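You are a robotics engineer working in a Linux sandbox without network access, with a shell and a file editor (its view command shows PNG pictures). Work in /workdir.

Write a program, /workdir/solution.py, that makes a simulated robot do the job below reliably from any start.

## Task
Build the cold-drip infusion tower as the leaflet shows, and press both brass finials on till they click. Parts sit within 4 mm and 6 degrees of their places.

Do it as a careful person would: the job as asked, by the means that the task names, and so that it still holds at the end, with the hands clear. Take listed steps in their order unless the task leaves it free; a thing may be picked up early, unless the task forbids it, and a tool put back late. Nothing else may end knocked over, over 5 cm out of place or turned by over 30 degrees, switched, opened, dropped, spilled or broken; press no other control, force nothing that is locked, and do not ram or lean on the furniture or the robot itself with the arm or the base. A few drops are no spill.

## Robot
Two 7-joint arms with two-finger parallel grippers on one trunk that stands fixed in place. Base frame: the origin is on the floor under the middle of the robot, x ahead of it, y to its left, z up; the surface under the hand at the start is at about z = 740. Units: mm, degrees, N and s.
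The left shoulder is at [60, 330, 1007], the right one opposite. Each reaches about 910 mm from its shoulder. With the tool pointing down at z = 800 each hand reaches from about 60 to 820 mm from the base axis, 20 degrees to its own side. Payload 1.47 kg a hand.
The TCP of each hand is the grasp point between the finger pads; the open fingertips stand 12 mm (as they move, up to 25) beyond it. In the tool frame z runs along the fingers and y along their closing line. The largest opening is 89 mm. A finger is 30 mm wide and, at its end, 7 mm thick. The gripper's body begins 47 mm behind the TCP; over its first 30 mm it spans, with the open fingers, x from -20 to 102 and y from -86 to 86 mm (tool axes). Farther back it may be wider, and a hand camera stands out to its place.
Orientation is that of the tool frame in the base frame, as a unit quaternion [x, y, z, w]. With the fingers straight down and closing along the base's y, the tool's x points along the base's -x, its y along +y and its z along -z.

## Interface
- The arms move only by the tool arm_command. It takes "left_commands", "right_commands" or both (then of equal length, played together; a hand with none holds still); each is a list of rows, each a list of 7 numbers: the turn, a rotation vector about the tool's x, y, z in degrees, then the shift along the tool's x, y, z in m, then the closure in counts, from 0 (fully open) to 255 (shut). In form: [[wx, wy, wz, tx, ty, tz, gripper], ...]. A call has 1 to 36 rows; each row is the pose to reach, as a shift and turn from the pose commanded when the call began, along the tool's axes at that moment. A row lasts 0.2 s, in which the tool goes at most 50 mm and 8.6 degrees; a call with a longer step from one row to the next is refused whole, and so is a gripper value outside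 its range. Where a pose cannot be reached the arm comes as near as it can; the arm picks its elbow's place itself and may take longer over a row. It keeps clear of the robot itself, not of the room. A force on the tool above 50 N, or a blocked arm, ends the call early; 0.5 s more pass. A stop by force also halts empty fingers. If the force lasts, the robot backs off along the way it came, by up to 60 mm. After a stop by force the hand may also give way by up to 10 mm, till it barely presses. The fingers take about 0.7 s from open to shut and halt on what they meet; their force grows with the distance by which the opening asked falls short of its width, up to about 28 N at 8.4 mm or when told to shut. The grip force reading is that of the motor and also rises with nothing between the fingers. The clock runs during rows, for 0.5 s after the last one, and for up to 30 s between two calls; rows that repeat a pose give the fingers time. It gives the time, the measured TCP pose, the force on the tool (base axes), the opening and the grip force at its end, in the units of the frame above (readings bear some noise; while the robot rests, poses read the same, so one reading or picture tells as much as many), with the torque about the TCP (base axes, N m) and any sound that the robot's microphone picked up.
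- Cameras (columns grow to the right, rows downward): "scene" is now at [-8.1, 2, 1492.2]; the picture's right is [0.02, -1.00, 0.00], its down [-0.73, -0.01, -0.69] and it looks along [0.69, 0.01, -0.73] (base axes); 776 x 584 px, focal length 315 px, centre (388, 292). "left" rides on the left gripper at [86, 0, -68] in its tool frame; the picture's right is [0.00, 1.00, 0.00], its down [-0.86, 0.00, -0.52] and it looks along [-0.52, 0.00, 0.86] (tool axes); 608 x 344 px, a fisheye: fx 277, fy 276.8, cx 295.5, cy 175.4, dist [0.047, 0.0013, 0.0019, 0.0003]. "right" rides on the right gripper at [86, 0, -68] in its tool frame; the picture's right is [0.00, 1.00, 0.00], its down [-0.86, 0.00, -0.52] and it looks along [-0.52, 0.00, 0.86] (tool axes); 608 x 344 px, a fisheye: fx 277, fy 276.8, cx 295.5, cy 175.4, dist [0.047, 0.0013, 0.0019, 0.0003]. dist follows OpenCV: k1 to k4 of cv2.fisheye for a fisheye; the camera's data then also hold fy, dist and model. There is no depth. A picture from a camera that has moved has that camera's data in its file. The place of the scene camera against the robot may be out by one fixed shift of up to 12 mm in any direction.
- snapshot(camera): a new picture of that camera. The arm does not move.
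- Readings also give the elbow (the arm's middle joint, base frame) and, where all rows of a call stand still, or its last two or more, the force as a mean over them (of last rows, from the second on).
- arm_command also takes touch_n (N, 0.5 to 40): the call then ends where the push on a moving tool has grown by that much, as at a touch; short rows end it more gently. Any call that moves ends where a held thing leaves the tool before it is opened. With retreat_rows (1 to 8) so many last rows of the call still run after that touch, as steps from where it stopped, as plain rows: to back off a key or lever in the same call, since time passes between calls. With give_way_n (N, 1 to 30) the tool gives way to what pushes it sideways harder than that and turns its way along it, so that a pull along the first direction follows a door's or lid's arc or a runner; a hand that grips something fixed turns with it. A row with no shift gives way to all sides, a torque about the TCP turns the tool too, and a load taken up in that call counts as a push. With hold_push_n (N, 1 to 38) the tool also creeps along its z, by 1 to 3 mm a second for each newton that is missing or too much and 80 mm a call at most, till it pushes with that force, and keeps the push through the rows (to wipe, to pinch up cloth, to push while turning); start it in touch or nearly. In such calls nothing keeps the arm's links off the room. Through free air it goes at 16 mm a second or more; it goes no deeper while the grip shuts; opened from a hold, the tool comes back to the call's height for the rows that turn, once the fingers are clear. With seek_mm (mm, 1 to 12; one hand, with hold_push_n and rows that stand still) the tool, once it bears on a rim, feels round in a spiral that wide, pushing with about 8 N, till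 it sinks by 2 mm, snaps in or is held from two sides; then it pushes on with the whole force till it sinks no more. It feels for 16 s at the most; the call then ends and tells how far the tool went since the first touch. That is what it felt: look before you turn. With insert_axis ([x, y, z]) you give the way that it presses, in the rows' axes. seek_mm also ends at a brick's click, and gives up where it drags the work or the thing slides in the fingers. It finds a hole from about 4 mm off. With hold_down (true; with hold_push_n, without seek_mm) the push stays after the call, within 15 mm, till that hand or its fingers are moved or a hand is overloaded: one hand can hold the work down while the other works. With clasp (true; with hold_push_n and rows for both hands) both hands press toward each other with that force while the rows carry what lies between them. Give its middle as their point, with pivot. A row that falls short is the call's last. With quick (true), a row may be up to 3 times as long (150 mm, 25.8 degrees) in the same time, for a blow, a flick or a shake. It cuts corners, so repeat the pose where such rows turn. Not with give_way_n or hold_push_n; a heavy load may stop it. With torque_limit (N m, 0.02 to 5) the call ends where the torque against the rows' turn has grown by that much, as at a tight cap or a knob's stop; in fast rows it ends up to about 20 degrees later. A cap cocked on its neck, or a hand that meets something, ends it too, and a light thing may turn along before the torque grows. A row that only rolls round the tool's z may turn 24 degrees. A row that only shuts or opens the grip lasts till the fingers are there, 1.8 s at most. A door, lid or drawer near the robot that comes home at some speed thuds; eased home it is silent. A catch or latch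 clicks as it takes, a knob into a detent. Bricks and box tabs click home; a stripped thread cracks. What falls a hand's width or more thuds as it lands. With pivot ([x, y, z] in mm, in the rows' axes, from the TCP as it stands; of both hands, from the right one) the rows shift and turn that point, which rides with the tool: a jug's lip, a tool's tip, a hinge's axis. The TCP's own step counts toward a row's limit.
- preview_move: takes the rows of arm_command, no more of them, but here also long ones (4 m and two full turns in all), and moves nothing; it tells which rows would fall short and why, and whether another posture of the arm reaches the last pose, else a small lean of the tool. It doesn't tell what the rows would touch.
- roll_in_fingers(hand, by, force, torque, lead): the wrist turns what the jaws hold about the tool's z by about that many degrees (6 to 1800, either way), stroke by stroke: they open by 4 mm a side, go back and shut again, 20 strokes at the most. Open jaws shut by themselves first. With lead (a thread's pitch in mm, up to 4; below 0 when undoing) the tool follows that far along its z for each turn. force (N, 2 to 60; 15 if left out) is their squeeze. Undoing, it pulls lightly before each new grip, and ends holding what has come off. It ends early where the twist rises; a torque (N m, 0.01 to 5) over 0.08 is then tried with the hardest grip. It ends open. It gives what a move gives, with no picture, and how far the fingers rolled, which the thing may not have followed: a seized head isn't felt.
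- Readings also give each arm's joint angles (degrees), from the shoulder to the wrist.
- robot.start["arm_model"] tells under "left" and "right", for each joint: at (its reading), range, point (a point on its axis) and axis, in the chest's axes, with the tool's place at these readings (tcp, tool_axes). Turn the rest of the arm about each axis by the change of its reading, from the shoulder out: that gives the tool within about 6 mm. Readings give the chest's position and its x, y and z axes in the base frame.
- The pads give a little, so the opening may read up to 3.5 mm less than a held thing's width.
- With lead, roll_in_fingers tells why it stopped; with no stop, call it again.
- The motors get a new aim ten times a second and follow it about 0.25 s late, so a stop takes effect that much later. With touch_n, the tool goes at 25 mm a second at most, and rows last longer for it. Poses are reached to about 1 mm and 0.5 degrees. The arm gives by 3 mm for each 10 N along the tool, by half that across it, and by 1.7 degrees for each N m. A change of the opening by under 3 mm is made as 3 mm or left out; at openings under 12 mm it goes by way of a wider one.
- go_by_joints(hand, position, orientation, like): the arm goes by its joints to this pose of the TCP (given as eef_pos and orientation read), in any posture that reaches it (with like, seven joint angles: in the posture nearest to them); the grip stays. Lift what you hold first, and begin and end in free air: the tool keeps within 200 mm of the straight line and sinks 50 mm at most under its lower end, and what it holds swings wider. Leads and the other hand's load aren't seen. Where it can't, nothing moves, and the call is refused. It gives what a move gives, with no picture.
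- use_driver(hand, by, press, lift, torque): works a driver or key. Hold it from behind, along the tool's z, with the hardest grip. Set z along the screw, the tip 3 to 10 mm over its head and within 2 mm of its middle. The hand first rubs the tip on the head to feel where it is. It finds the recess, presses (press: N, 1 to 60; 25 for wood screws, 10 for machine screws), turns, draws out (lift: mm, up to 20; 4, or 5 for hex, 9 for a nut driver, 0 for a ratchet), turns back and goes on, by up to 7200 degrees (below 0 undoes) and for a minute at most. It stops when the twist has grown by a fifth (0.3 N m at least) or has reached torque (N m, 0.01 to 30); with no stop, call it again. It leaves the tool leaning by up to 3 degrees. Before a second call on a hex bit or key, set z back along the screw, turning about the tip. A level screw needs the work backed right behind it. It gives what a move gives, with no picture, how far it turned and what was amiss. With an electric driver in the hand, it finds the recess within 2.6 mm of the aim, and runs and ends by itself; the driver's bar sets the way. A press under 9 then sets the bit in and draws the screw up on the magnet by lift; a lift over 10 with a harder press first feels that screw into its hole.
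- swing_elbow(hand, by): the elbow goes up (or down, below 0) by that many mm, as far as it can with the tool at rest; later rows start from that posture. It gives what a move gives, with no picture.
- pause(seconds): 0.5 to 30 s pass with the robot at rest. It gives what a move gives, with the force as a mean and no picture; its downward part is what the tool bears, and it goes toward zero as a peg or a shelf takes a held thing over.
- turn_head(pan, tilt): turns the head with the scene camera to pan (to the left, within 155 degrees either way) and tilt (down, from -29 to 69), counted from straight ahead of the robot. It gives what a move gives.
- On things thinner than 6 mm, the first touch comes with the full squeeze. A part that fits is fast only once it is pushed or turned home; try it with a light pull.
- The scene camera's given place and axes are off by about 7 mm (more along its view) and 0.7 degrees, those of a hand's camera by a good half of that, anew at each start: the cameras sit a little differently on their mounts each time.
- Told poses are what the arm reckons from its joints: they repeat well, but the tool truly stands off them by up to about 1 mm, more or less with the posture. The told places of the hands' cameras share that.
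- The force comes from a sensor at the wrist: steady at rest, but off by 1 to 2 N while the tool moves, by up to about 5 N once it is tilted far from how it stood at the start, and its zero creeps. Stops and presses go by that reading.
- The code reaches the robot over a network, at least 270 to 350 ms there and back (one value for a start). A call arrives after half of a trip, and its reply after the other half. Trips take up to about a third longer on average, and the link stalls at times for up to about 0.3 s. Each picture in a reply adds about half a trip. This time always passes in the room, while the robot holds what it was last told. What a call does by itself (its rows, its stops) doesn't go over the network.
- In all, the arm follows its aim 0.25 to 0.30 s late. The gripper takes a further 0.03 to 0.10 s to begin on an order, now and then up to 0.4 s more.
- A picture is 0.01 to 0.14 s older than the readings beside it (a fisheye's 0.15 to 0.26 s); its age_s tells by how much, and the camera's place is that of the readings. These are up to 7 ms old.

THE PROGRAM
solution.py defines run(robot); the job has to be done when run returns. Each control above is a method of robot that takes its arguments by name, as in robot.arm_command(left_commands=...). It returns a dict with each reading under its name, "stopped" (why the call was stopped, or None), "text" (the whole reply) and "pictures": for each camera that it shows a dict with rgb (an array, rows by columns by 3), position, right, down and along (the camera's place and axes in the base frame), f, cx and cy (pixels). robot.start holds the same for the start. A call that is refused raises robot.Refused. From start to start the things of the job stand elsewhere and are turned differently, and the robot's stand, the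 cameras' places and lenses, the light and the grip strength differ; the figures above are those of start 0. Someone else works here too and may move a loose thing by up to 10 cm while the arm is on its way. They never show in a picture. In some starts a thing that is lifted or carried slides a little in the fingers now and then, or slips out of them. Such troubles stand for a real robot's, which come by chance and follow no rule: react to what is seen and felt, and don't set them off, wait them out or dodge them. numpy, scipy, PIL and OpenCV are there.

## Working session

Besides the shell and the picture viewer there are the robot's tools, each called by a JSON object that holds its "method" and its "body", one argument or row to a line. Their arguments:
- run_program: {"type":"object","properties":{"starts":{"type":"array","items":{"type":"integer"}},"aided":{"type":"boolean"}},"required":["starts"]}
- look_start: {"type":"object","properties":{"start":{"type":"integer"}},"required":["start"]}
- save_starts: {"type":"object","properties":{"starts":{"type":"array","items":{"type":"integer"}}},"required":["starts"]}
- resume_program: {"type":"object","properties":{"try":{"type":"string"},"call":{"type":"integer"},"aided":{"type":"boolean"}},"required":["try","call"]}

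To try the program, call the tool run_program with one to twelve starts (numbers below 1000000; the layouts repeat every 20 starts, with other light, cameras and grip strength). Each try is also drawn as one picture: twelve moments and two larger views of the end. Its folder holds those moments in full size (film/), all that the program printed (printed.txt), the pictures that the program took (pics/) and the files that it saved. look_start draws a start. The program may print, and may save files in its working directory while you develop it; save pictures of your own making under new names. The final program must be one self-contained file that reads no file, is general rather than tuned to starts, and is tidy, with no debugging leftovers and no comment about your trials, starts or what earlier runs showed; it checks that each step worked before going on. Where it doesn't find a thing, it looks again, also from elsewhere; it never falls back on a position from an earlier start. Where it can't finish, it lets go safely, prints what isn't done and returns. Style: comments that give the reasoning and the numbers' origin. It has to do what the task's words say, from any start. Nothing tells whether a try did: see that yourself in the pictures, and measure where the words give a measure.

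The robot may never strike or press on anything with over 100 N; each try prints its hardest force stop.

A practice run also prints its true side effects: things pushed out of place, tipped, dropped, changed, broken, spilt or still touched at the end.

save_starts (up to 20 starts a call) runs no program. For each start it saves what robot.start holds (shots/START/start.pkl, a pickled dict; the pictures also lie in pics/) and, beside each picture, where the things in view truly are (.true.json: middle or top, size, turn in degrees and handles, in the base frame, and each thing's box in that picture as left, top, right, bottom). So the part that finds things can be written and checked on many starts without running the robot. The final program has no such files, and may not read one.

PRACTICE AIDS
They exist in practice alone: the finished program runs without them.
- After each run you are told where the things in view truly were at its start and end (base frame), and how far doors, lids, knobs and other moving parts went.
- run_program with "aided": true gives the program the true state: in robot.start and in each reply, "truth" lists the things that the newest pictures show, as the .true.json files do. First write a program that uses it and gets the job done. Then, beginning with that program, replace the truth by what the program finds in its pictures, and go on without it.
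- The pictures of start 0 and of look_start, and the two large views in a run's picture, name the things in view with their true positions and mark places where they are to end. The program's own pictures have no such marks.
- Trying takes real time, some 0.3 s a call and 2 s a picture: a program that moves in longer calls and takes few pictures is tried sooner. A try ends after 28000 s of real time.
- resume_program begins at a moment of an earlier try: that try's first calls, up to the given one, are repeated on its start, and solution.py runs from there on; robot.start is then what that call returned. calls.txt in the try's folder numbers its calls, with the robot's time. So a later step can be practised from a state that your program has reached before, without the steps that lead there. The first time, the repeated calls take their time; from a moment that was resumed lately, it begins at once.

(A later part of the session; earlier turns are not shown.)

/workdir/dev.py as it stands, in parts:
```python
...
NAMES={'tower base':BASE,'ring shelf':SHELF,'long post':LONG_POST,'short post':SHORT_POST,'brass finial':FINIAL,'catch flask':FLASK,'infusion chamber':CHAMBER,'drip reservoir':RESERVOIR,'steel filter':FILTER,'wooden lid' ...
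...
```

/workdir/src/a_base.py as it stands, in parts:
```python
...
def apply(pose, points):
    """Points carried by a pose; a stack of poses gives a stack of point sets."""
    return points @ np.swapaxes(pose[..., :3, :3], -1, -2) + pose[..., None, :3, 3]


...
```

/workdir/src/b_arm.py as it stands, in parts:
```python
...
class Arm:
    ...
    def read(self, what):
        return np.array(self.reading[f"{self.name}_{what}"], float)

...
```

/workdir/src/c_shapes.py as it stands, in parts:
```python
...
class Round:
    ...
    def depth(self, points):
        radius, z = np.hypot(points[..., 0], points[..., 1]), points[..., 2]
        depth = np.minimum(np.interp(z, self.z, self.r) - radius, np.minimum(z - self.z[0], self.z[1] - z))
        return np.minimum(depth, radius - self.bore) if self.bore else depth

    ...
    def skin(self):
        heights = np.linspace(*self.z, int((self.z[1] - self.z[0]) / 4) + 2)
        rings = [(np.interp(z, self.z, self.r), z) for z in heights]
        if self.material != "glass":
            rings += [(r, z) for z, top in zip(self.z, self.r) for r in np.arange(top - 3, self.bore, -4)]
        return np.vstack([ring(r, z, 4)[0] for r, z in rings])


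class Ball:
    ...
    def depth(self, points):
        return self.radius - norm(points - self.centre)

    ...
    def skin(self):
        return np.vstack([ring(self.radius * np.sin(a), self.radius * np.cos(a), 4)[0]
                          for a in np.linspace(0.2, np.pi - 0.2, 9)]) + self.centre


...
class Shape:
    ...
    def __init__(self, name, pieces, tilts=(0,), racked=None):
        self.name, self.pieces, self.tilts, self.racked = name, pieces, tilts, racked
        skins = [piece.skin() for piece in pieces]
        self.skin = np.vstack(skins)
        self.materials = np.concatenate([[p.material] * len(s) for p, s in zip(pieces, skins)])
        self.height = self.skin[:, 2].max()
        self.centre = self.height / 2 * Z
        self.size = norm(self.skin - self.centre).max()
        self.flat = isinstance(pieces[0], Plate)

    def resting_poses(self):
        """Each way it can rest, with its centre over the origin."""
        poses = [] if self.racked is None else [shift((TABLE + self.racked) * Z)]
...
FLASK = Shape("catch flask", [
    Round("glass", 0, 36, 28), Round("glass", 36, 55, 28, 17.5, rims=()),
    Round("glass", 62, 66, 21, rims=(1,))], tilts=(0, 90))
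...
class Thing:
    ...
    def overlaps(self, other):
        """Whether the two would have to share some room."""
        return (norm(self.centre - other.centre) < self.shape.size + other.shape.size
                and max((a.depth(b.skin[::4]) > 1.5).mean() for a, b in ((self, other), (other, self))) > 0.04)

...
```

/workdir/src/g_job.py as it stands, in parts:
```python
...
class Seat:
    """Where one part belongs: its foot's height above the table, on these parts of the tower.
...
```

```bash
cd /workdir && cat src/d_view.py src/e_find.py
```

```text
# ------------------------------------------------------------------ pictures

class Camera:
    """What is learnt about one hand camera: how it truly sits, and its colour cast."""

    def __init__(self):
        self.correction = np.eye(4)
        self.cast = np.zeros(2)


class View:
    """One picture of a hand camera, with the hand's pose and opening at the time."""

    def __init__(self, picture, camera, tool, width):
        self.picture, self.camera, self.tool = picture, camera, tool
        self.told = shift(picture["position"])
        self.told[:3, :3] = Rotation.from_matrix(
            np.column_stack([picture["right"], picture["down"], picture["along"]])).as_matrix()
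        self.rgb = cv2.GaussianBlur(picture["rgb"].astype(np.float32), (0, 0), 0.7)
        # Blind are the black corners outside the lens's circle, and the hand's own fingers.
        rows, columns = np.indices(self.rgb.shape[:2])
        self.clear = (np.hypot(columns - picture["cx"], rows - picture["cy"]) < 1.14 * picture["f"]).astype(np.uint8)
        tip, half = fingertip(width), width / 2
        for side in (1, -1):
            for box in ([(-15, 15), (0, 7.5), (0, 44)], [(-15, 15), (0, 14), (7, 44)],
                        [(-15, 15), (2, 25), (36, 75)], [(-15, 15), (10, 43), (50, 85)]):
                corners = np.array([(x, side * (half + y), tip - z) for x, y, z in itertools.product(*box)])
                outline = cv2.convexHull(self.project(apply(tool, corners)).round().astype(np.int32))
                cv2.fillConvexPoly(self.clear, outline, 0)
        self.clear = cv2.erode(self.clear, np.ones((7, 7)), borderValue=0)

    @property
    def pose(self):
        return self.told @ self.camera.correction

    @property
    def eye(self):
        return self.pose[:3, 3]

    def project(self, points):
        """Pixel of each point, by OpenCV's fisheye model."""
        pose, lens = self.pose, self.picture
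        x, y, z = np.moveaxis((points - pose[:3, 3]) @ pose[:3, :3], -1, 0)
        out = np.hypot(x, y) + 1e-9
        off = np.minimum(np.arctan2(out, z), 1.5)
        scale = off * np.polyval([*lens["dist"][::-1], 1], off * off) / out
        return np.stack([lens["cx"] + lens["f"] * x * scale, lens["cy"] + lens["fy"] * y * scale], -1)

    @staticmethod
    def sample(image, pixels):
        """An image's values at pixels given as an array (rows, columns, 2); 0 outside."""
        return cv2.remap(image, pixels.astype(np.float32), None, cv2.INTER_LINEAR)

    def sees(self, points, things):
        """Which points are in the picture and hidden by none of these things."""
        seen = self.sample(self.clear, self.project(points)[None])[0] > 0
        for thing in things:
            start = apply(inverse(thing.pose), points)
            way = unit(apply(inverse(thing.pose), self.eye) - start)
            # Only the stretch of each line of sight that passes the thing is tried.
            along = np.sum((thing.shape.centre - start) * way, axis=1)
            size = thing.shape.size
            near = seen & (along > -size) & (norm(start + along[:, None] * way - thing.shape.centre) < size)
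            steps = np.maximum(along[near, None] - size, 1) + np.arange(0, 2 * size, 2.5)
            seen[near] = ~thing.shape.hides(start[near, None] + steps[..., None] * way[near, None]).any(1)
        return seen

    def model_edges(self, thing, others):
        """The thing's edges that this picture should show, in the thing's own frame."""
        eye = apply(inverse(thing.pose), self.eye)[0]
        spacing = 3 * norm(eye - thing.shape.centre) / self.picture["f"]  # three pixels
        edges = [edge for piece in thing.shape.pieces for edge in piece.edges(eye, spacing)]
        points, tangents = map(np.vstack, zip(*edges))
        seen = self.sees(apply(thing.pose, points), [thing, *others])
        return points[seen], tangents[seen]

    def find_edges(self, points, tangents, reach):
        """Looks across each model edge for the picture's edge, within about `reach` pixels.

        Returns the normals, the offsets along them, and weights from 0 to 1.
        """
        pixels = self.project(points)
        along = unit(self.project(points + tangents) - pixels)
        normals = along[:, ::-1] * [1, -1]
        steps = np.arange(-np.ceil(2.5 * reach + 1.5), 2.5 * reach + 2.5, 0.5)
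        across = pixels[:, None] + steps[:, None] * normals[:, None]
        before, on, after = (self.sample(self.rgb, across + k * along[:, None]) for k in (-1, 0, 1))
        colour = (before + on + after) / 3
        # Contrast counts against the brightness there, so that shade makes no difference.
        level = colour.mean((1, 2))[:, None] + 25
        change = norm(colour[:, 2:] - colour[:, :-2]) / level
        lengthwise = norm(after - before)[:, 2:-2] / 2 / level
        left, middle, right = change[:, :-2], change[:, 1:-1], change[:, 2:]
        offsets = steps[2:-2] + 0.25 * (right - left) / np.maximum(2 * middle - left - right, 1e-6)
        strength = np.clip((middle - 1.5 * lengthwise - 0.02) / 0.08, 0, 1) * (middle >= left) * (middle > right)
        weights = strength * np.exp(-0.5 * (offsets / reach) ** 2)
        best = np.arange(len(points)), weights.argmax(1)
        return normals, offsets[best] * (weights[best] > 0), weights[best]

    def rates(self, points, normals, frame):
        """Pixels that edges move along their normals as the points turn and shift in a frame."""
        pixels = self.project(points)
        push = np.column_stack([np.sum((self.project(points + axis / 10) - pixels) * normals, 1) * 10
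                                for axis in frame[:3, :3].T])
        return np.hstack([np.cross(apply(inverse(frame), points), push) * np.pi / 180, push])


def twist(values):
    """The pose for three turns (degrees) and three shifts."""
    return shift(values[3:]) @ turn(values[:3])


def fit(thing, views, spread, others=(), frame=None, reach=5.0, calibrate=False):
    """Moves a thing till its edges lie on those in the pictures; returns the share that do.

    `spread` is how far it may be off to begin with: three turns and three shifts in
    `frame`, by default level axes at its centre. With `calibrate` the views' camera is
    corrected as well; the task puts its error at some 4 mm and 0.4 degrees.
    """
    frame = shift(thing.centre) if frame is None else frame
    local = inverse(frame) @ thing.pose
    camera = views[0].camera
    firmness = 1 / np.maximum([*spread, *([0.4] * 3 + [4] * 3 if calibrate else [])], 1e-3) ** 2
    values = np.zeros(len(firmness))
    if calibrate:
        values[6:] = np.concatenate(difference(np.eye(4), camera.correction))
    schedule = [*np.geomspace(reach, 1, 7), 1, 1]
    for count, width in enumerate(schedule):
        if count % 3 == 0:
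            edges = [view.model_edges(thing, others) for view in views]
        normal, pull, found = np.diag(firmness), -firmness * values, []
        for view, (points, tangents) in zip(views, edges):
            if not len(points):
                continue
            points = apply(thing.pose, points)
            normals, offsets, weights = view.find_edges(points, tangents @ thing.pose[:3, :3].T, width)
            rates = view.rates(points, normals, shift(frame[:3, :3] @ values[3:6]) @ frame)
            if calibrate:
                rates = np.hstack([rates, -view.rates(points, normals, view.pose)])
            normal += rates.T * weights @ rates
            pull += rates.T * weights @ offsets
            found.append(weights)
        if not found:
            return 0.0
        values += np.linalg.solve(normal, pull)
        thing.pose = frame @ twist(values[:6]) @ local
        if calibrate:
            camera.correction = twist(values[6:])
    return np.concatenate(found).mean()


# ------------------------------------------------------------------ finding things

# Which of the maps in `material_maps` shows each material.
CHANNEL = {"red": 0, "brass": 1, "dark": 2, "black": 2, "glass": 3, "steel": 3}
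CELL = 4.0  # mm between the places tried
LAYER = 6.0  # mm between the heights sampled
# Where parts can be: all that the two hands reach in front of the robot.
AREA = np.array([[200.0, -640], [940, 600]])


def ramp(values, low, high):
    return np.clip((values - low) / (high - low), 0, 1)


def tints(rgb):
    """Logarithms of red over green and green over blue, which shade hardly changes."""
    return -np.diff(np.log(rgb + 6), axis=-1)


def learn_cast(views):
    """The table is grey and fills most of the work area, so its median tint is the cast."""
    grid = np.mgrid[420:740:10, -350:350:10, TABLE:TABLE + 1].reshape(3, -1).T
    colours = [view.sample(view.rgb, view.project(grid)[None])[0][view.sees(grid, [])] for view in views]
    views[0].camera.cast = np.median(tints(np.vstack(colours)), axis=0)


def material_maps(view):
    """How much each pixel looks like red wood, brass, something dark, and glass or steel."""
    warm, yellow = np.moveaxis(tints(view.rgb) - view.camera.cast, -1, 0)
    grey = 1 - ramp(np.hypot(warm, yellow), 0.08, 0.2)
    light = np.log(view.rgb.mean(2) + 6)
    light -= np.median(light[(grey > 0.5) & (view.clear > 0)])
    dark = ramp(-light, 0.45, 1.1)
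    # Glass and steel are as grey as the table, but for their fine lines.
    lines = abs(cv2.GaussianBlur(light, (0, 0), 0.8) - cv2.GaussianBlur(light, (0, 0), 2.5))
    # Paper has such lines too, but is warmer; near coloured things the lines are theirs.
    plain = cv2.erode(grey * (1 - dark), np.ones((7, 7))) * ramp(-cv2.GaussianBlur(warm, (0, 0), 3), -0.035, -0.01)
    marks = cv2.GaussianBlur(ramp(lines, 0.008, 0.03) * plain, (0, 0), 1.5)
    return np.dstack([ramp(warm - 0.75 * yellow, 0.02, 0.1), ramp(yellow - warm, 0.03, 0.38), dark, marks]).astype(np.float32)


class Volume:
    """The materials that several pictures show, averaged at each point over an area."""

    def __init__(self, views, area=AREA):
        self.views, self.layers = views, {}
        self.maps = [material_maps(view) for view in views]
        self.grid = np.moveaxis(np.mgrid[area[0, 0]:area[1, 0]:CELL, area[0, 1]:area[1, 1]:CELL, 0:1], 0, -1)[:, :, 0]

    def layer(self, z):
        if z not in self.layers:
            points, total, count = self.grid + z * Z, 0, 0.02
            for view, maps in zip(self.views, self.maps):
                pixels = view.project(points)
                # Nearer pictures show more, and count for more.
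                weight = view.sample(view.clear, pixels) * (400 / norm(points - view.eye)) ** 2
                total, count = total + view.sample(maps, pixels) * weight[..., None], count + weight
            self.layers[z] = (total / count[..., None]).astype(np.float32)
        return self.layers[z]

    def match(self, shape, pose):
        """For each place: how much more of its materials lies within the shape than round it."""
        reach = CELL * np.ceil(shape.size / CELL + 5)
        cells = np.moveaxis(np.mgrid[-reach:reach + 1:CELL, -reach:reach + 1:CELL, 0:1], 0, -1)[:, :, 0]
        heights = np.arange(TABLE + LAYER / 2, apply(pose, shape.skin)[:, 2].max(), LAYER)
        local = apply(inverse(pose), cells + heights[:, None, None, None] * Z)
        scores = []
        pieces = [piece for piece in shape.pieces if piece.material != "glass"] or shape.pieces
        for channel in {CHANNEL[piece.material] for piece in pieces}:
            depth = np.max([p.depth(local) for p in pieces if CHANNEL[p.material] == channel], axis=0)
            # Lines spread beyond the body that draws them.
            within = ramp(depth + (7 if channel == CHANNEL["glass"] else 0), -2, 1)
            if pose[2, 3] > TABLE + 5 and pose[2, 2] > 0.99:
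                within[heights < TABLE + 36] = 0  # hidden in its holder
            near, far = (ndimage.maximum_filter(within, (1, size, size)) for size in (3, 7))
            kernels = within / within.sum() - (far - near) / (far - near).sum()
            scores.append(sum(cv2.filter2D(self.layer(z)[..., channel], -1, kernel, borderType=cv2.BORDER_CONSTANT)
                              for z, kernel in zip(heights, kernels) if kernel.any()))
        return np.prod(np.maximum(scores, 0), axis=0) ** (1 / len(scores))

    def clearness(self, thing):
        """1, or less where the thing's glass should be but the pictures show wood or black."""
        glass = thing.skin[thing.shape.materials == "glass"]
        if not len(glass):
            return 1.0
        murk = [view.sample(maps, view.project(glass)[None])[0][view.sees(glass, [])][:, [0, 2]].max(1)
                for view, maps in zip(self.views, self.maps)]
        return (1 - np.concatenate([*murk, [0]]).mean()) ** 2

    def candidates(self, shape, others, count):
        """The best matches clear of other things, as (score, thing); some share a place."""
        peaks = []
        for pose in shape.resting_poses():
            score = self.match(shape, pose)
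            tops = np.argwhere((score == ndimage.maximum_filter(score, 7)) & (score > 0.05))
            tops = sorted(map(tuple, tops), key=lambda cell: -score[cell])[:count]
            peaks += [(score[cell], Thing(shape, shift(self.grid[cell]) @ pose)) for cell in tops]
        chosen = []
        # Most things stand as they were laid out, so upright matches are tried first.
        for score, thing in sorted(peaks, key=lambda peak: -peak[0] * (1.5 if peak[1].lean < 20 else 1)):
            repeats = any(norm(thing.centre - other.centre) < 30 and angle(thing.pose[:3, 2], other.pose[:3, 2]) < 19
                          for _, other in chosen)
            if not repeats and not any(map(thing.overlaps, others)):
                chosen.append((score, thing))
                if len(chosen) == count:
                    break
        return chosen


def resting_spread(thing):
    """How a thing at rest may be off from a rough pose: turns about x, y, z and shifts."""
    if thing.shape.flat:
        return [0, 0, 8, 8, 8, 0]
    return [0.3, 0.3, 0, 8, 8, 0] if thing.lean < 20 else [1, 1, 15, 8, 8, 0.3]


def search(shape, volume, others, count=16):
    """Things of this shape that the pictures may show, as (belief, thing), best first."""
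    found = []
    for colour, thing in volume.candidates(shape, others, count):
        views = [view for view in volume.views if view.sees(thing.skin[::20], []).mean() > 0.5]
        views = sorted(views, key=lambda view: norm(view.eye - thing.centre))[:6]
        if views:
            edges = fit(thing, views, resting_spread(thing), others, reach=4)
            thing.note = (colour, edges)  # dev
            found.append((np.sqrt(colour) * edges * volume.clearness(thing) * (1 if thing.lean < 20 else 0.8), thing))
    return sorted(found, key=lambda pair: -pair[0])


def stereo(a, b):
    """Points on whatever stands on the table, from two pictures taken side by side."""
    across = unit(b.eye - a.eye)
    ahead = unit(a.pose[:3, 2] - across * (a.pose[:3, 2] @ across))
    # Both are redrawn so that a point shows in the same row: columns are angles along the baseline.
    step, disparities = 1 / a.picture["f"], 112
    pitch, sweep = np.mgrid[-1.1:1.1:step, -1.12 - disparities * step:1.12:step]
    rays = (np.sin(sweep)[..., None] * across + np.cos(sweep)[..., None]
            * (np.cos(pitch)[..., None] * ahead + np.sin(pitch)[..., None] * np.cross(ahead, across)))
    images, clear = [], []
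    for view in (a, b):
        pixels = view.project(view.eye + rays)
        images.append(view.sample(np.log(view.rgb + 20), pixels))
        clear.append(view.sample(view.clear, pixels) > 0)
    matcher = cv2.StereoSGBM_create(0, disparities, 5, 600, 2400, 1, 63, 20, 40, 1)
    disparity = matcher.compute(*(np.clip((image - 3) * 97, 0, 255).astype(np.uint8) for image in images)) / 16
    # Only sharp edges across the baseline are trusted: bare surfaces and shadows mislead.
    sharp = [norm(cv2.Sobel(image, cv2.CV_32F, 1, 0, scale=1 / 8)) > 0.07 for image in images]
    rows, columns = np.nonzero(clear[0] & sharp[0] & (disparity > 15))
    shifts = disparity[rows, columns]
    good = (clear[1] & sharp[1])[rows, (columns - shifts).round().astype(int)]
    ranges = norm(b.eye - a.eye) * np.cos(sweep[rows, columns] - shifts * step) / np.sin(shifts * step)
    points = (a.eye + rays[rows, columns] * ranges[:, None])[good]
    return points[(points[:, 2] > TABLE + 14) & (points[:, 2] < TABLE + 290) & (points[:, 0] > AREA[0, 0] + 40)]


def find_clutter(pairs, views, things):
    """Points that fill all else on the table, from its top down: holders, leaflets, bottles."""
    points = np.vstack([stereo(a, b) for a, b in pairs])
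    points = points[thin_out(points, 3)]
    # The parts have shapes of their own, and must not leave a ghost when they are taken.
    points = points[np.all([thing.depth(points) < -14 for thing in things], axis=0)]
    # A mismatch hangs in the air: from other sides, bare table shows in its place.
    seen, busy = 0, 0
    for view in views:
        contrast = cv2.morphologyEx(np.log(view.rgb + 20), cv2.MORPH_GRADIENT, np.ones((5, 5))).max(2)
        visible = view.sees(points, [])
        seen, busy = seen + visible, busy + visible * (view.sample(contrast, view.project(points)[None])[0] > 0.15)
    points = points[(busy >= 0.85 * seen) & (seen > 2)]
    points = points[cKDTree(points).query_ball_point(points, 15, return_length=True) >= 6]
    columns = np.vstack([points - drop * Z for drop in range(0, 290, 8)])
    columns = columns[columns[:, 2] > TABLE]
    return columns[thin_out(columns, 8)]


def find_wall(views):
    """The y at which the grey table meets the wall on its left; far off if it doesn't."""
    strip = np.moveaxis(np.mgrid[480:800:10, 380:900:2, TABLE:TABLE + 1], 0, -1)[:, :, 0]
    colour = [np.where(view.sample(view.clear, view.project(strip)) > 0,
                       np.sum(tints(view.sample(view.rgb, view.project(strip))) - view.camera.cast, -1), np.nan)
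              for view in views]
    colour = np.ma.median(np.ma.masked_invalid(np.vstack(colour)), axis=0).filled(1)
    return strip[0, np.flatnonzero(ndimage.median_filter(colour, 15) < 0.1).max(initial=0), 1]
```

```bash
cd /workdir && cat src/f_plan.py src/z_dev.py dev.py mk.sh
```

```text
# ------------------------------------------------------------------ planning

ROOMY = 25.0  # clearance that a move through free air should have, and beyond which none is measured
BACK_OFF = 60.0  # how far behind a grasp, along the fingers, the hand stops to look


class Room:
    """All that one arm must keep clear of."""

    def __init__(self, arm, other, points, wall):
        self.arm, self.wall, self.tree = arm, wall, cKDTree(points)
        self.other = self.bulk(other, other.joints)

    @staticmethod
    def bulk(arm, joints):
        """Centres and radii of the spheres of an arm's links, with a few for its whole hand."""
        centres, radii = arm.link_spheres(joints)
        hand = apply(arm.forward(joints)[0], np.array([[0, 0, -20.0], [40, 0, -90], [0, 0, -170]]))
        return np.concatenate([centres, hand], 1), np.append(radii, [70, 85, 60])

    def gaps(self, centres, radii):
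        """The least gap between each set of spheres and the things, or the wall."""
        gaps = np.minimum(self.wall - centres[..., 1] - radii, ROOMY)
        for group in (radii < 12, radii >= 12):
            if group.any():
                far = self.tree.query(centres[:, group], distance_upper_bound=radii[group].max() + ROOMY)[0]
                gaps[:, group] = np.minimum(gaps[:, group], far - radii[group])
        return gaps.min(1)

    def hand_gaps(self, poses, spheres):
        """Clearance at each tool pose. Only fingers may come close to the table."""
        centres, radii = apply(poses, spheres[:, :3]), spheres[:, 3]
        return np.minimum(self.gaps(centres, radii), (centres[..., 2] - radii - TABLE)[:, radii >= 12].min(1))

    def arm_gaps(self, joints):
        """Clearance of the links at each posture. The robot wants 30 mm more between its arms."""
        centres, radii = self.bulk(self.arm, joints)
        apart = norm(centres[:, :, None] - self.other[0]) - radii[:, None] - self.other[1] - 30
        centres, radii = self.arm.link_spheres(joints)
        return np.min([self.gaps(centres, radii), apart.min((1, 2)), (centres[..., 2] - radii - TABLE).min(1)], axis=0)

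    def route(self, goal, spheres):
        """Postures that lead to the goal posture, with these spheres riding on the tool."""
        arm = self.arm
        ends = np.array([arm.joints, goal])
        poses = arm.forward(ends)[0]

        def gaps(joints):
            tools = arm.forward(joints)[0]
            lowest = (apply(tools, spheres[:, :3])[..., 2] - spheres[:, 3]).min(1) - TABLE
            return np.min([self.hand_gaps(tools, spheres), self.arm_gaps(joints), lowest], axis=0), tools[:, :3, 3]

        def shortfall(a, b):
            joints = np.linspace(a, b, int(abs(a - b).max() / 1.5) + 3)
            found, points = gaps(joints)
            # The ends may be tight, but the way has to open out from them.
            wanted = np.min(end_gaps - 2 + 0.2 * norm(points[:, None] - poses[:, :3, 3]), axis=1)
            # go_by_joints looks for another way if the tool would bow out or dip too far.
            bow = norm(np.cross(points - points[0], unit(points[-1] - points[0]))).max() - 170
            dip = points[[0, -1], 2].min() - points[:, 2].min() - 35
            return max(np.max(np.minimum(wanted, ROOMY - 5) - found), bow, dip, 0)

        # Stops on the way: each end and the middle, raised and drawn in towards the shoulder.
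        end_gaps, stops = gaps(ends)[0], [[], [], []]
        for near, joints in zip(stops, [ends[0], ends.mean(0), ends[1]]):
            pose = arm.forward(joints)[0][0]
            inward = unit((arm.pivots[0] - pose[:3, 3]) * [1, 1, 0])
            moves = [(40, 0), (90, 0), (160, 0), (30, 70), (110, 90), (220, 60), (320, 80)]
            near += list(arm.solve(np.array([shift(up * Z + back * inward) @ pose for up, back in moves]), joints)[0])
        ways = [(), *[(stop,) for near in stops for stop in near], *itertools.product(stops[0], stops[2])]
        ways += [(a, stops[1][k], b) for a, b in itertools.product(stops[0][1::2], stops[2][1::2]) for k in (2, 5)]
        known, best = {}, (np.inf, None)
        for way in sorted(ways, key=lambda way: np.sum(abs(np.diff([ends[0], *way, goal], axis=0)).max(1) + 30)):
            worst = 0
            for leg in itertools.pairwise([ends[0], *way, goal]):
                key = np.array(leg).tobytes()
                if key not in known:
                    known[key] = shortfall(*leg)
                worst = max(worst, known[key])
                if worst >= best[0]:
                    break
            best = min(best, (worst, [*way, goal]), key=lambda pair: pair[0])
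            if worst == 0:
                break
        print("    route", arm.name, len(best[1]), "short", round(best[0], 1), "ends", end_gaps) if best[0] or len(best[1]) > 1 else 0  # dev
        if best[0] > 10:
            raise Trouble(f"the {arm.name} arm has no clear way")
        return best[1]


class Hold:
    """How a kind of part is held.

    The pads close on `width` at `height` above its foot, `depth` from the fingertips,
    and the fingers stay above `ledge`, where it is wider or sits in something.
    """

    def __init__(self, width, height, depth, ledge):
        self.width, self.height, self.depth, self.ledge = width, height, depth, ledge
        self.approach, self.release = min(width + 20, 89), min(width + 10, 89)

    def grasp(self, pose, yaw, tilt):
        """The tool's pose in the part's own frame, for a part that rests at `pose`."""
        tip = fingertip(self.width)
        grasp = tool_pose(self.height * Z, yaw, tilt) @ shift((self.depth - tip) * Z)
        corners = apply(grasp, np.array([[15, 0, tip], [-15, 0, tip]]))
        grasp = shift(max(self.ledge - corners[:, 2].min(), 0) * Z) @ grasp
        corners = apply(pose @ grasp, np.array([[15, 0, tip], [-15, 0, tip]]))
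        return shift(max(TABLE + 2.5 - corners[:, 2].min(), 0) * pose[2, :3]) @ grasp


HOLDS = {
    FLASK: Hold(56, 24, 12, 10), LONG_POST: Hold(22, 131, 18, 30), SHORT_POST: Hold(22, 62, 18, 20),
    SHELF: Hold(76, 6, 4, 2.5), CHAMBER: Hold(52, 88, 10, 78), FILTER: Hold(14, 83, 6, 77),
    FINIAL: Hold(22, 20, 10, 3), RESERVOIR: Hold(51, 72, 14, 55), LID: Hold(19, 23, 9, 14)}


def grasp_angles(thing):
    """The (yaw, tilt) pairs, in the part's own frame, that are worth trying."""
    if thing.shape.flat:
        # Across the ring, no farther round than keeps the fingers off the shelf's arms.
        return [(end + yaw, tilt) for end in (0, 180) for yaw in (0, 15, -15, 30, -30) for tilt in (0, 15, 30, -15, -30)]
    if thing.lean < 20:
        return [(yaw, tilt) for yaw in range(0, 360, 15) for tilt in (0, 10, 20, 30, 42, -15, -30)]
    # A part that lies is taken from its head's side, with the jaws closing level.
    down = np.degrees(np.arctan2(-thing.pose[2, 1], -thing.pose[2, 0]))
    return [(down + 90 - 90 * side, side * tilt) for side in (1, -1) for tilt in range(30, 91, 10)]


def strain(joints):
    """A cost for postures near the planning bounds, where corrections have little play."""
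    margin = np.delete(np.minimum(joints - Arm.LOW, Arm.HIGH - joints), 2, axis=-1)
    return np.sum(np.maximum(20 - margin, 0), axis=-1)


def rate_moves(room, chains, width):
    """Postures and costs for chains of tool poses that are joined by straight moves.

    The cost is infinite for a chain that is out of reach or would touch something.
    """
    arm, spheres = room.arm, hand_spheres(width)
    joints, fine = arm.solve(chains[:, 0])
    postures, gaps = [joints], np.full(len(chains), ROOMY)
    for before, after in itertools.pairwise(np.swapaxes(chains, 0, 1)):
        joints = postures[-1].copy()
        if fine.any():
            joints[fine], reached = arm.solve(after[fine], joints[fine])
            fine[fine] = reached & (abs(joints - postures[-1])[fine].max(1) < 35)
        for share in (0, 0.25, 0.5, 0.75, 1) if fine.any() else ():
            gaps[fine] = np.minimum(gaps[fine], room.hand_gaps(before[fine] + share * (after - before)[fine], spheres))
        postures.append(joints)
    for joints in postures if fine.any() else ():
        gaps[fine] = np.minimum(gaps[fine], room.arm_gaps(joints[fine]) - 5)
    cost = strain(np.array(postures)).max(0) + 300 / np.maximum(gaps, 1)
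    return np.stack(postures, 1), np.where(fine & (gaps > 2), cost, np.inf)



# ---- development harness (not part of the final file)
import pickle as _pk, traceback as _tb, time as _tm
class _Log:
    def __init__(s, robot):
        s._r = robot; s.start = robot.start; s.Refused = robot.Refused; s.calls = []; s.truth = {}
    def __getattr__(s, name):
        def call(**kw):
            try:
                out = getattr(s._r, name)(**kw)
            except s._r.Refused as e:
                s.calls.append((name, kw, 'REFUSED ' + str(e))); print('  [refused]', name, e); raise
            o = dict(out); o['pictures'] = {c: {k: v for k, v in p.items() if k != 'rgb'} for c, p in out.get('pictures', {}).items()}
            s.calls.append((name, kw, o)); _DEV['n'] = len(s.calls)
            for t in out.get('truth') or []: _DEV['truth'].append(dict(t, n=len(s.calls)))
            return out
        return call
_DEV = {'n': 0, 'truth': []}
_NAMES = {'base': 'tower base', 'finial': 'brass finial'}
def dev_err(th):
    """estimate minus truth (newest picture that shows such a thing near)"""
    if th.pose is None: return 'LOST'
    c = [t for t in _DEV['truth'] if t['name'] == _NAMES.get(th.shape.name, th.shape.name)]
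    if not c: return ''
    near = [t for t in c if norm(th.centre - t['centre']) < 30]
    t = max(near, key=lambda t: t['n']) if near else min(c, key=lambda t: norm(th.centre - t['centre']))
    s = f"err{(th.centre - t['centre']).round(1)} lean {th.lean:.1f}/{t['tilt']}"
    if th.shape.flat: s += f" dyaw {(np.degrees(np.arctan2(th.pose[1, 0], th.pose[0, 0])) - t['yaw'] + 90) % 180 - 90:.1f}"
    return s + ('' if t['n'] >= _DEV['n'] - 1 else ' (old)')
def dev_text(arm):
    return [l for l in arm.reading['text'].split('\n') if not l.startswith(('left_', 'right_', 'chest', 'head', 'clock', 'stops so', 'left joints', 'right joints')) and 'changed by as much' not in l]
_run = run
def run(robot):
    np.set_printoptions(precision=1, suppress=True, linewidth=200)
    log = _Log(robot); t = _tm.process_time()
    try:
        _run(log)
    except Exception:
        print(_tb.format_exc())
    finally:
        st = {k: v for k, v in robot.start.items() if k != 'pictures'}
        _pk.dump((st, log.calls), open('log.pkl', 'wb'))
        print('calls', len(log.calls), 'cpu', round(_tm.process_time() - t))
import pickle,sys,time,glob,json,os
exec(''.join(open(f).read() for f in sorted(glob.glob('src/[a-y]_*.py'))))
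from geo import save,plane
np.set_printoptions(precision=2,suppress=True,linewidth=200)
NAMES={'tower base':BASE,'ring shelf':SHELF,'long post':LONG_POST,'short post':SHORT_POST,'brass finial':FINIAL,'catch flask':FLASK,'infusion chamber':CHAMBER,'drip reservoir':RESERVOIR,'steel filter':FILTER,'wooden lid':LID}
def tthing(t):
    sh=NAMES[t['name']]; R=turn(t['yaw']*Z)
    if t['tilt']>30: R=upright_along(np.array([np.sin(np.radians(t['tilt']))*np.cos(np.radians(t['yaw']-90)),np.sin(np.radians(t['tilt']))*np.sin(np.radians(t['yaw']-90)),np.cos(np.radians(t['tilt']))]))
    T=shift(t['centre'])@R@shift(-sh.centre)
    if t['tilt']<3: T[2,3]=t['foot_top_z'][0]
    return Thing(sh,T)
def truth(s):
    from tools_truth import things
    return [tthing(t) for t in things(s%20) if t['name'] in NAMES]
def loadrun(d,cams=None):
    st,calls=pickle.load(open(d+'/log.pkl','rb')); cams=cams or {h:Camera() for h in SIDE}; last=dict(st); V=[]; files=iter(sorted(f for f in glob.glob(d+'/pics/*.png') if '/000_' not in f))
    for i,(n,kw,o) in enumerate(calls):
        if isinstance(o,str): continue
        if n!='snapshot': last=o; continue
        h=kw['camera']; f=next(files)
        if h=='scene': continue
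        p=dict(o['pictures'][h]); p['rgb']=cv2.imread(f)[...,::-1].copy()
        T=shift(last[h+'_eef_pos']); T[:3,:3]=Rotation.from_quat(last[h+'_orientation']).as_matrix()
        v=View(p,cams[h],T,last[h+'_width']); v.hand=h; v.n=i+1; v.truth=o.get('truth'); V.append(v)
    return V,cams
def oldview(f,cam,width=89):
    h,p=list(pickle.load(open(f,'rb'))['pictures'].items())[0]
    C=shift(p['position']); C[:3,:3]=np.column_stack([p['right'],p['down'],p['along']])
    M=shift([86.5,0,-68]); M[:3,:3]=np.column_stack([[0,1,0],[-.8558,0,-.5173],[-.5173,0,.8558]])
    v=View(p,cam,C@inverse(M),width); v.hand=h; return v
def draw(v,things,k=1,crop=None,others=(),gamma=.75):
    im=(255*(v.picture['rgb']/255.)**gamma).astype('u1'); x0=y0=0
    if crop:
        c=v.project(things[0].centre[None])[0]; r=crop if crop>1 else int(things[0].shape.size*290/norm(things[0].centre-v.eye))+6
        x0,y0=int(c[0])-r,int(c[1])-r; im=cv2.warpAffine(im,np.array([[1.,0,-x0],[0,1,-y0]]),(2*r,2*r))
        if k>20: k=k/(2*r)
    im=cv2.resize(im,None,fx=k,fy=k,interpolation=cv2.INTER_CUBIC)
    if not crop:
        for c in cv2.findContours(v.clear,cv2.RETR_LIST,cv2.CHAIN_APPROX_SIMPLE)[0]: cv2.polylines(im,[(c*k).astype('i4')],True,(0,0,255))
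    for t in things:
        p,tn=v.model_edges(t,[o for o in [*things,*others] if o is not t])
        if not len(p): continue
        P=apply(t.pose,p); w=v.find_edges(P,tn@t.pose[:3,:3].T,1)[2]
        for u,ww in zip((v.project(P)-[x0,y0]+.5)*k-.5,w): cv2.circle(im,tuple(int(round(a)) for a in u),1 if k>2.5 else 0,(0,255,0) if ww>.4 else (255,0,255),-1)
    return im
#!/bin/bash
# mk.sh -> dev build ; mk.sh final -> clean build
cd /workdir
if [ "$1" = final ]; then cat src/[a-y]_*.py | grep -v '# dev$' | cat -s > solution.py
else cat src/[a-z]_*.py > solution.py; fi
python3 -m py_compile solution.py && wc -l solution.py
```

```bash
cd /workdir && cat src/g_job.py
```

```text
# ------------------------------------------------------------------ the job

class Seat:
    """Where one part belongs: its foot's height above the table, on these parts of the tower.

    `entry` is the height at which its foot first meets them, and `along` its distance
    from the tower's middle along the base.
    """

    def __init__(self, shape, height, entry, along=0.0, on=()):
        self.shape, self.height, self.entry, self.along, self.on = shape, height, entry, along, on
        self.part = None

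    def pose(self, base):
        pose = base.pose @ shift([self.along, 0, self.height])
        if self.on:
            # It goes where the tops of the parts under it truly are.
            tops = np.array([apply(seat.part.pose, seat.shape.height * Z)[0] for seat in self.on])
            pose[:2, 3] = tops[:, :2].mean(0)
            if len(tops) == 2:
                line = (tops[1] - tops[0]) @ pose[:3, :3]
                pose = pose @ turn(np.degrees(np.arctan(line[1] / line[0])) * Z)
        return pose


def leaflet():
    """The leaflet's steps 2 to 11; step 1 is the base, which lies ready."""
    flask = Seat(FLASK, 20, 26)
    long_posts = [Seat(LONG_POST, 10, 26, along) for along in (POST_PITCH, -POST_PITCH)]
    lower = Seat(SHELF, 148, 175, on=long_posts)
    chamber = Seat(CHAMBER, 90, 160, on=[lower])
    strainer = Seat(FILTER, 107, 186, on=[chamber])
    short_posts = [Seat(SHORT_POST, 160, 175, on=[post]) for post in long_posts]
    upper = Seat(SHELF, 229, 255, on=short_posts)
    finials = [Seat(FINIAL, 241, 255, on=[post]) for post in short_posts]
    reservoir = Seat(RESERVOIR, 195, 241, on=[upper])
    lid = Seat(LID, 278, 284, on=[reservoir])
    return [flask, *long_posts, lower, chamber, strainer, *short_posts, upper, *finials, reservoir, lid]


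def survey_poses(side):
    """Tool poses that look over the table from above all that stands on it.

    The first two and the last three are 80 mm apart, for stereo. They face many ways,
    which is what shows how the camera sits.
    """
    return [tool_pose([400, 70 * side, 1090], -170 * side, -12), tool_pose([400, -10 * side, 1090], -170 * side, -12),
            tool_pose([560, 60 * side, 1080], -90 * side, 10), tool_pose([520, 120 * side, 1080], 50 * side),
            *(tool_pose([x, y * side, 1070], 0, 30) for x, y in ((560, 220), (560, 300), (480, 300)))]


def rest_pose(side):
    """Out of the other arm's way, and clear of the tower."""
    return tool_pose([310, 330 * side, 1140], 0, 15)


class Builder:
    def __init__(self, robot):
        self.robot = robot
        self.arms = {name: Arm(robot, name) for name in SIDE}
        self.cameras = {name: Camera() for name in SIDE}
        self.seats = leaflet()
        self.base, self.loose = None, []
        self.clutter, self.wall = np.empty((0, 3)), np.inf
        self.held = None  # the part in the fingers, its pose in the tool frame, and the arm

    # ---- what is where

    def tower(self):
        return [self.base] + [seat.part for seat in self.seats if seat.part]

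    def things(self, *but):
        return [thing for thing in self.tower() + self.loose if thing.pose is not None and thing not in but]

    def other(self, arm):
        return next(other for other in self.arms.values() if other is not arm)

    def room(self, arm, *but):
        points = np.vstack([self.clutter, *(thing.skin for thing in self.things(*but))])
        return Room(arm, self.other(arm), points, self.wall)

    def look(self, arm):
        picture = self.robot.snapshot(camera=arm.name)["pictures"][arm.name]
        return View(picture, self.cameras[arm.name], arm.pose, arm.width)

    def survey(self):
        """Finds the base, calibrates both cameras on it, and maps the table."""
        def go(arm, pose):
            arm.swing(arm.solve(pose[None])[0][0], pose)

        go(self.arms["right"], rest_pose(-1))
        views = {}
        for name, arm in self.arms.items():
            views[name] = []
            for pose in survey_poses(SIDE[name]):
                go(arm, pose)
                views[name].append(self.look(arm))
            go(arm, rest_pose(SIDE[name]))
            learn_cast(views[name])
        everything = views["left"] + views["right"]
        self.base = search(BASE, Volume(everything), [], 3)[0][1]
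        for own in views.values():
            fit(self.base, own, [0, 0, 5, 10, 10, 0], reach=6, calibrate=True)
        volume = Volume(everything)
        # The plainest to see come first, and rule out false matches of the rest.
        for shape in (SHELF, LONG_POST, SHORT_POST, LID, FINIAL, FILTER, CHAMBER, RESERVOIR, FLASK):
            found = search(shape, volume, self.things())
            for _ in range(sum(seat.shape is shape for seat in self.seats)):
                found = [pair for pair in found if not any(map(pair[1].overlaps, self.things()))]
                self.loose.append(found[0][1] if found else Thing(shape))
                print("  survey", shape.name, [round(b, 2) for b, _ in found[:2]], dev_err(self.loose[-1]))  # dev
        pairs = [(own[a], own[b]) for own in views.values() for a, b in ((0, 1), (4, 5), (5, 6))]
        self.clutter = find_clutter(pairs, everything, self.things())
        self.wall = find_wall(views["left"][4:]) - 4

    # ---- moving

    def travel(self, arm, joints, pose=None):
        """Goes through free air to a posture, with whatever the hand holds."""
        spheres, but = hand_spheres(arm.width), []
        if self.held:
            part, grip, _ = self.held
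            load = apply(grip, part.shape.skin[thin_out(part.shape.skin, 10)])
            spheres, but = np.vstack([spheres, np.column_stack([load, np.full(len(load), 2)])]), [part]
        *stops, _ = self.room(arm, *but).route(joints, spheres)
        for stop in stops:
            arm.swing(stop)
        arm.swing(joints, pose)

    def rest(self, arm):
        pose = rest_pose(SIDE[arm.name])
        if norm(arm.pose[:3, 3] - pose[:3, 3]) > 20:
            self.travel(arm, arm.solve(pose[None])[0][0], pose)

    # ---- choosing a grasp

    @staticmethod
    def pick_chain(tool):
        """Tool poses to look from, to grasp at, and to lift to."""
        return [tool @ shift(-BACK_OFF * Z), tool, shift(45 * Z) @ tool]

    @staticmethod
    def place_chain(seat, target, grip):
        """Tool poses to look from, to enter from, to let go at, and to draw back to."""
        tool = target @ inverse(grip)
        over = shift((seat.entry - seat.height + 5) * Z) @ tool
        # From a little way back the part does not hide its seat from the camera.
        back = np.cross(tool[:3, 1], Z)
        return [shift(18 * Z + 30 * unit(back)) @ over, over, tool, tool @ shift(-BACK_OFF * Z)]

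    def plan_place(self, room, seat, grips):
        """For each pose of the part in the tool: the best cost, seat pose and first posture."""
        spins = (0, 180) if seat.shape.flat else range(0, 360, 15)
        targets = [seat.pose(self.base) @ turn(spin * Z) for spin in spins]
        chains = np.array([self.place_chain(seat, target, grip) for grip in grips for target in targets])
        postures, costs = rate_moves(room, chains, HOLDS[seat.shape].release)
        costs = costs + 0.1 * abs(postures[:, 0, [4, 6]]).sum(1)
        best = costs.reshape(len(grips), -1).argmin(1)
        rows = best + len(targets) * np.arange(len(grips))
        return [(costs[row], spins[k], postures[row, 0]) for row, k in zip(rows, best)]

    def plan_pick(self, seat, part, arm):
        """The best (cost, yaw, tilt, first posture) for this arm to bring the part to the seat."""
        hold, angles = HOLDS[part.shape], grasp_angles(part)
        grasps = np.array([hold.grasp(part.pose, *pair) for pair in angles])
        room = self.room(arm, part)
        other = self.other(arm)
        room.other = room.bulk(other, other.solve(rest_pose(SIDE[other.name])[None])[0])
        postures, costs = rate_moves(room, np.array([self.pick_chain(part.pose @ grasp) for grasp in grasps]), hold.approach)
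        spheres = hand_spheres(hold.approach)
        costs[(part.shape.depth(apply(grasps, spheres[:, :3])) + spheres[:, 3]).max(1) > 0] = np.inf
        plans, placing = [], {}
        for (yaw, tilt), grasp, cost, posture in zip(angles, grasps, costs, postures[:, 0]):
            if np.isfinite(cost):
                key = (yaw if part.shape.flat else 0, tilt)
                if key not in placing:
                    placing[key] = self.plan_place(room, seat, [inverse(grasp)])[0][0]
                # Upright hands grip best; a camera under the hand sees its seat too flatly.
                lean = angle((part.pose @ grasp)[:3, 2], -Z) + abs(tilt) + (20 if tilt < 0 else 0)
                plans.append((cost + placing[key] + 0.4 * lean + 0.1 * abs(posture[[4, 6]]).sum(), yaw, tilt, posture))
        return min(plans, key=lambda plan: plan[0], default=(np.inf,))

    # ---- one part

    def pick(self, seat):
        options = [(self.plan_pick(seat, part, arm), part, arm)
                   for part in self.loose if part.shape is seat.shape for arm in self.arms.values()]
        (cost, *plan), part, arm = min(options, key=lambda option: option[0][0])
        print("PICK", part.shape.name, arm.name, [round(o[0][0]) if o[0][0] < 1e9 else None for o in options], plan[:2] and (round(plan[0]), plan[1], plan[2].round()))  # dev
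        if not np.isfinite(cost):
            raise Trouble(f"no grasp brings the {part.shape.name} to its place")
        yaw, tilt, posture = plan
        hold = HOLDS[part.shape]
        grasp = hold.grasp(part.pose, yaw, tilt)
        self.rest(self.other(arm))
        arm.set_width(hold.approach)
        self.travel(arm, posture, self.pick_chain(part.pose @ grasp)[0])
        for final in (False, True):
            view = self.look(arm)
            before = part.centre  # dev
            share = fit(part, [view], resting_spread(part), self.things(part), reach=6)
            print("   look", round(share, 2), "moved", part.centre - before, dev_err(part))  # dev
            if not final:
                stopped = arm.line(part.pose @ grasp, step=5, touch_n=5)
                if stopped:
                    raise Trouble(f"the hand was {stopped}")
        arm.set_width(0)
        print("   grip", arm.width, np.concatenate(difference(part.pose @ grasp, arm.pose)))  # dev
        if abs(arm.width - hold.width) > 4:
            raise Trouble(f"the fingers did not close on the {part.shape.name}")
        # The jaws centre the part between them and square it to their pads.
        grip = inverse(arm.pose) @ part.pose
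        pivot = apply(grip, hold.height * Z)[0]
        square = turn(np.degrees(np.cross(grip[:3, 2], grip[:3, 2] * [1, 0, 1])))
        self.held = part, shift(pivot * [1, 0, 1]) @ square @ shift(-pivot) @ grip, arm
        stopped = arm.line(self.pick_chain(arm.pose)[2], step=10)
        if stopped:
            raise Trouble(f"the hand was {stopped}")

    def measure_held(self, view):
        """Finds how the part sits in the fingers: it can slide along the pads and swing between them."""
        part, grip, arm = self.held
        part.pose = view.tool @ grip
        frame = view.tool @ shift(apply(grip, HOLDS[part.shape].height * Z)[0])
        before = dev_err(part)  # dev
        share = fit(part, [view], [0.3, 3, 1 if part.shape.flat else 0.3, 1.5, 0.3, 1.5], frame=frame, reach=6)
        print("   held", round(share, 2), np.concatenate(difference(frame, part.pose @ inverse(grip) @ inverse(view.tool) @ frame)), "before", before, "after", dev_err(part))  # dev
        self.held = part, inverse(view.tool) @ part.pose, arm

    def measure_tower(self, view, seat):
        """Follows the base with all that stands on it, then the parts that carry this seat."""
        tower = self.tower()
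        before = self.base.pose
        share = fit(self.base, [view], [0, 0, 1, 1.5, 1.5, 0], self.things(self.base), reach=3)
        for thing in tower[1:]:
            thing.pose = self.base.pose @ inverse(before) @ thing.pose
        print("   base", round(share, 2), dev_err(self.base))  # dev
        for under in seat.on:
            part = under.part
            spread = [0, 0, 1, 1.5, 1.5, 0] if part.shape.flat else [1, 1, 0, 0.7, 0.7, 0]
            share = fit(part, [view], spread, self.things(part), frame=shift(part.pose[:3, 3]), reach=4)
            print("   on", part.shape.name, round(share, 2), dev_err(part))  # dev

    def place(self, seat):
        part, grip, arm = self.held
        cost, spin, posture = self.plan_place(self.room(arm, part), seat, [grip])[0]
        print("PLACE", round(cost), spin, posture.round())  # dev

        def chain():
            return self.place_chain(seat, seat.pose(self.base) @ turn(spin * Z), self.held[1])

        self.travel(arm, posture, chain()[0])
        view = self.look(arm)
        self.measure_held(view)
        self.measure_tower(view, seat)
        _, over, seated, _ = chain()
        arm.line(over, step=10)
        print("   over", (arm.pose @ self.held[1] - over @ self.held[1])[:3, 3])  # dev
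        self.look(arm)  # dev
        stopped = arm.line(shift(-5 * Z) @ seated, step=2.5, touch_n=5)
        short = arm.pose[2, 3] - seated[2, 3]
        print("   down short", round(short, 1), bool(stopped), arm.read("force"), arm.width, dev_text(arm))  # dev
        if seat.shape is FINIAL:
            for force in (12, 22, 35):
                stopped = arm.line(shift(-12 * Z) @ arm.pose, step=1, touch_n=force)
                print("   press", force, round(arm.pose[2, 3] - seated[2, 3], 1), bool(stopped), arm.read("force"), arm.width, dev_text(arm))  # dev
        elif short > 4:
            arm.command([arm.pose] * 3, hold_push_n=8, seek_mm=4, insert_axis=(-arm.pose[2, :3]).tolist())
            print("   seek", (arm.pose - seated)[:3, 3], arm.read("force"), dev_text(arm))  # dev
        arm.set_width(HOLDS[part.shape].release)
        self.held = None
        part.pose = seat.pose(self.base)
        self.loose.remove(part)
        seat.part = part
        arm.line(arm.pose @ shift(-BACK_OFF * Z), step=12)
        view = self.look(arm)
        share = fit(part, [view], [1, 1, 1, 1, 1, 1], self.things(part), reach=5)
        print("   set", round(share, 2), np.concatenate(difference(seat.pose(self.base), part.pose)), "fit", dev_err(part), end=" ")  # dev
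        part.pose = seat.pose(self.base)
        print("seat", dev_err(part))  # dev


def run(robot):
    builder = Builder(robot)
    builder.survey()
    for seat in builder.seats:
        builder.pick(seat)
        builder.place(seat)
    for arm in builder.arms.values():
        builder.rest(arm)
```

```bash
cd /workdir && python3 - <<'E'
import re
p='src/c_shapes.py'; s=open(p).read()
s=s.replace("""        self.flat = isinstance(pieces[0], Plate)
""","""        self.flat = isinstance(pieces[0], Plate)
        box = np.mgrid[tuple(slice(low, high, 3.5) for low, high in zip(self.skin.min(0), self.skin.max(0)))]
        self.core = box.reshape(3, -1).T[self.depth(box.reshape(3, -1).T) > 1]
""")
s=s.replace("""max((a.depth(b.skin[::4]) > 1.5).mean() for a, b in ((self, other), (other, self))) > 0.04)""",
"""any((a.depth(apply(b.pose, b.shape.core)) > 0).mean() > 0.04 for a, b in ((self, other), (other, self))))""")
open(p,'w').write(s)
p='src/g_job.py'; s=open(p).read()
s=s.replace("Seat(FLASK, 20, 26)","Seat(FLASK, 17, 26)")
open(p,'w').write(s)
E
python3 -c "
exec(open('dev.py').read())
for n,s in NAMES.items(): print(n,len(s.core))
" && ./mk.sh
```

```text
tower base 10381
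ring shelf 912
long post 701
short post 406
brass finial 161
catch flask 2294
infusion chamber 3739
drip reservoir 2835
steel filter 32
wooden lid 345
1250 solution.py
```

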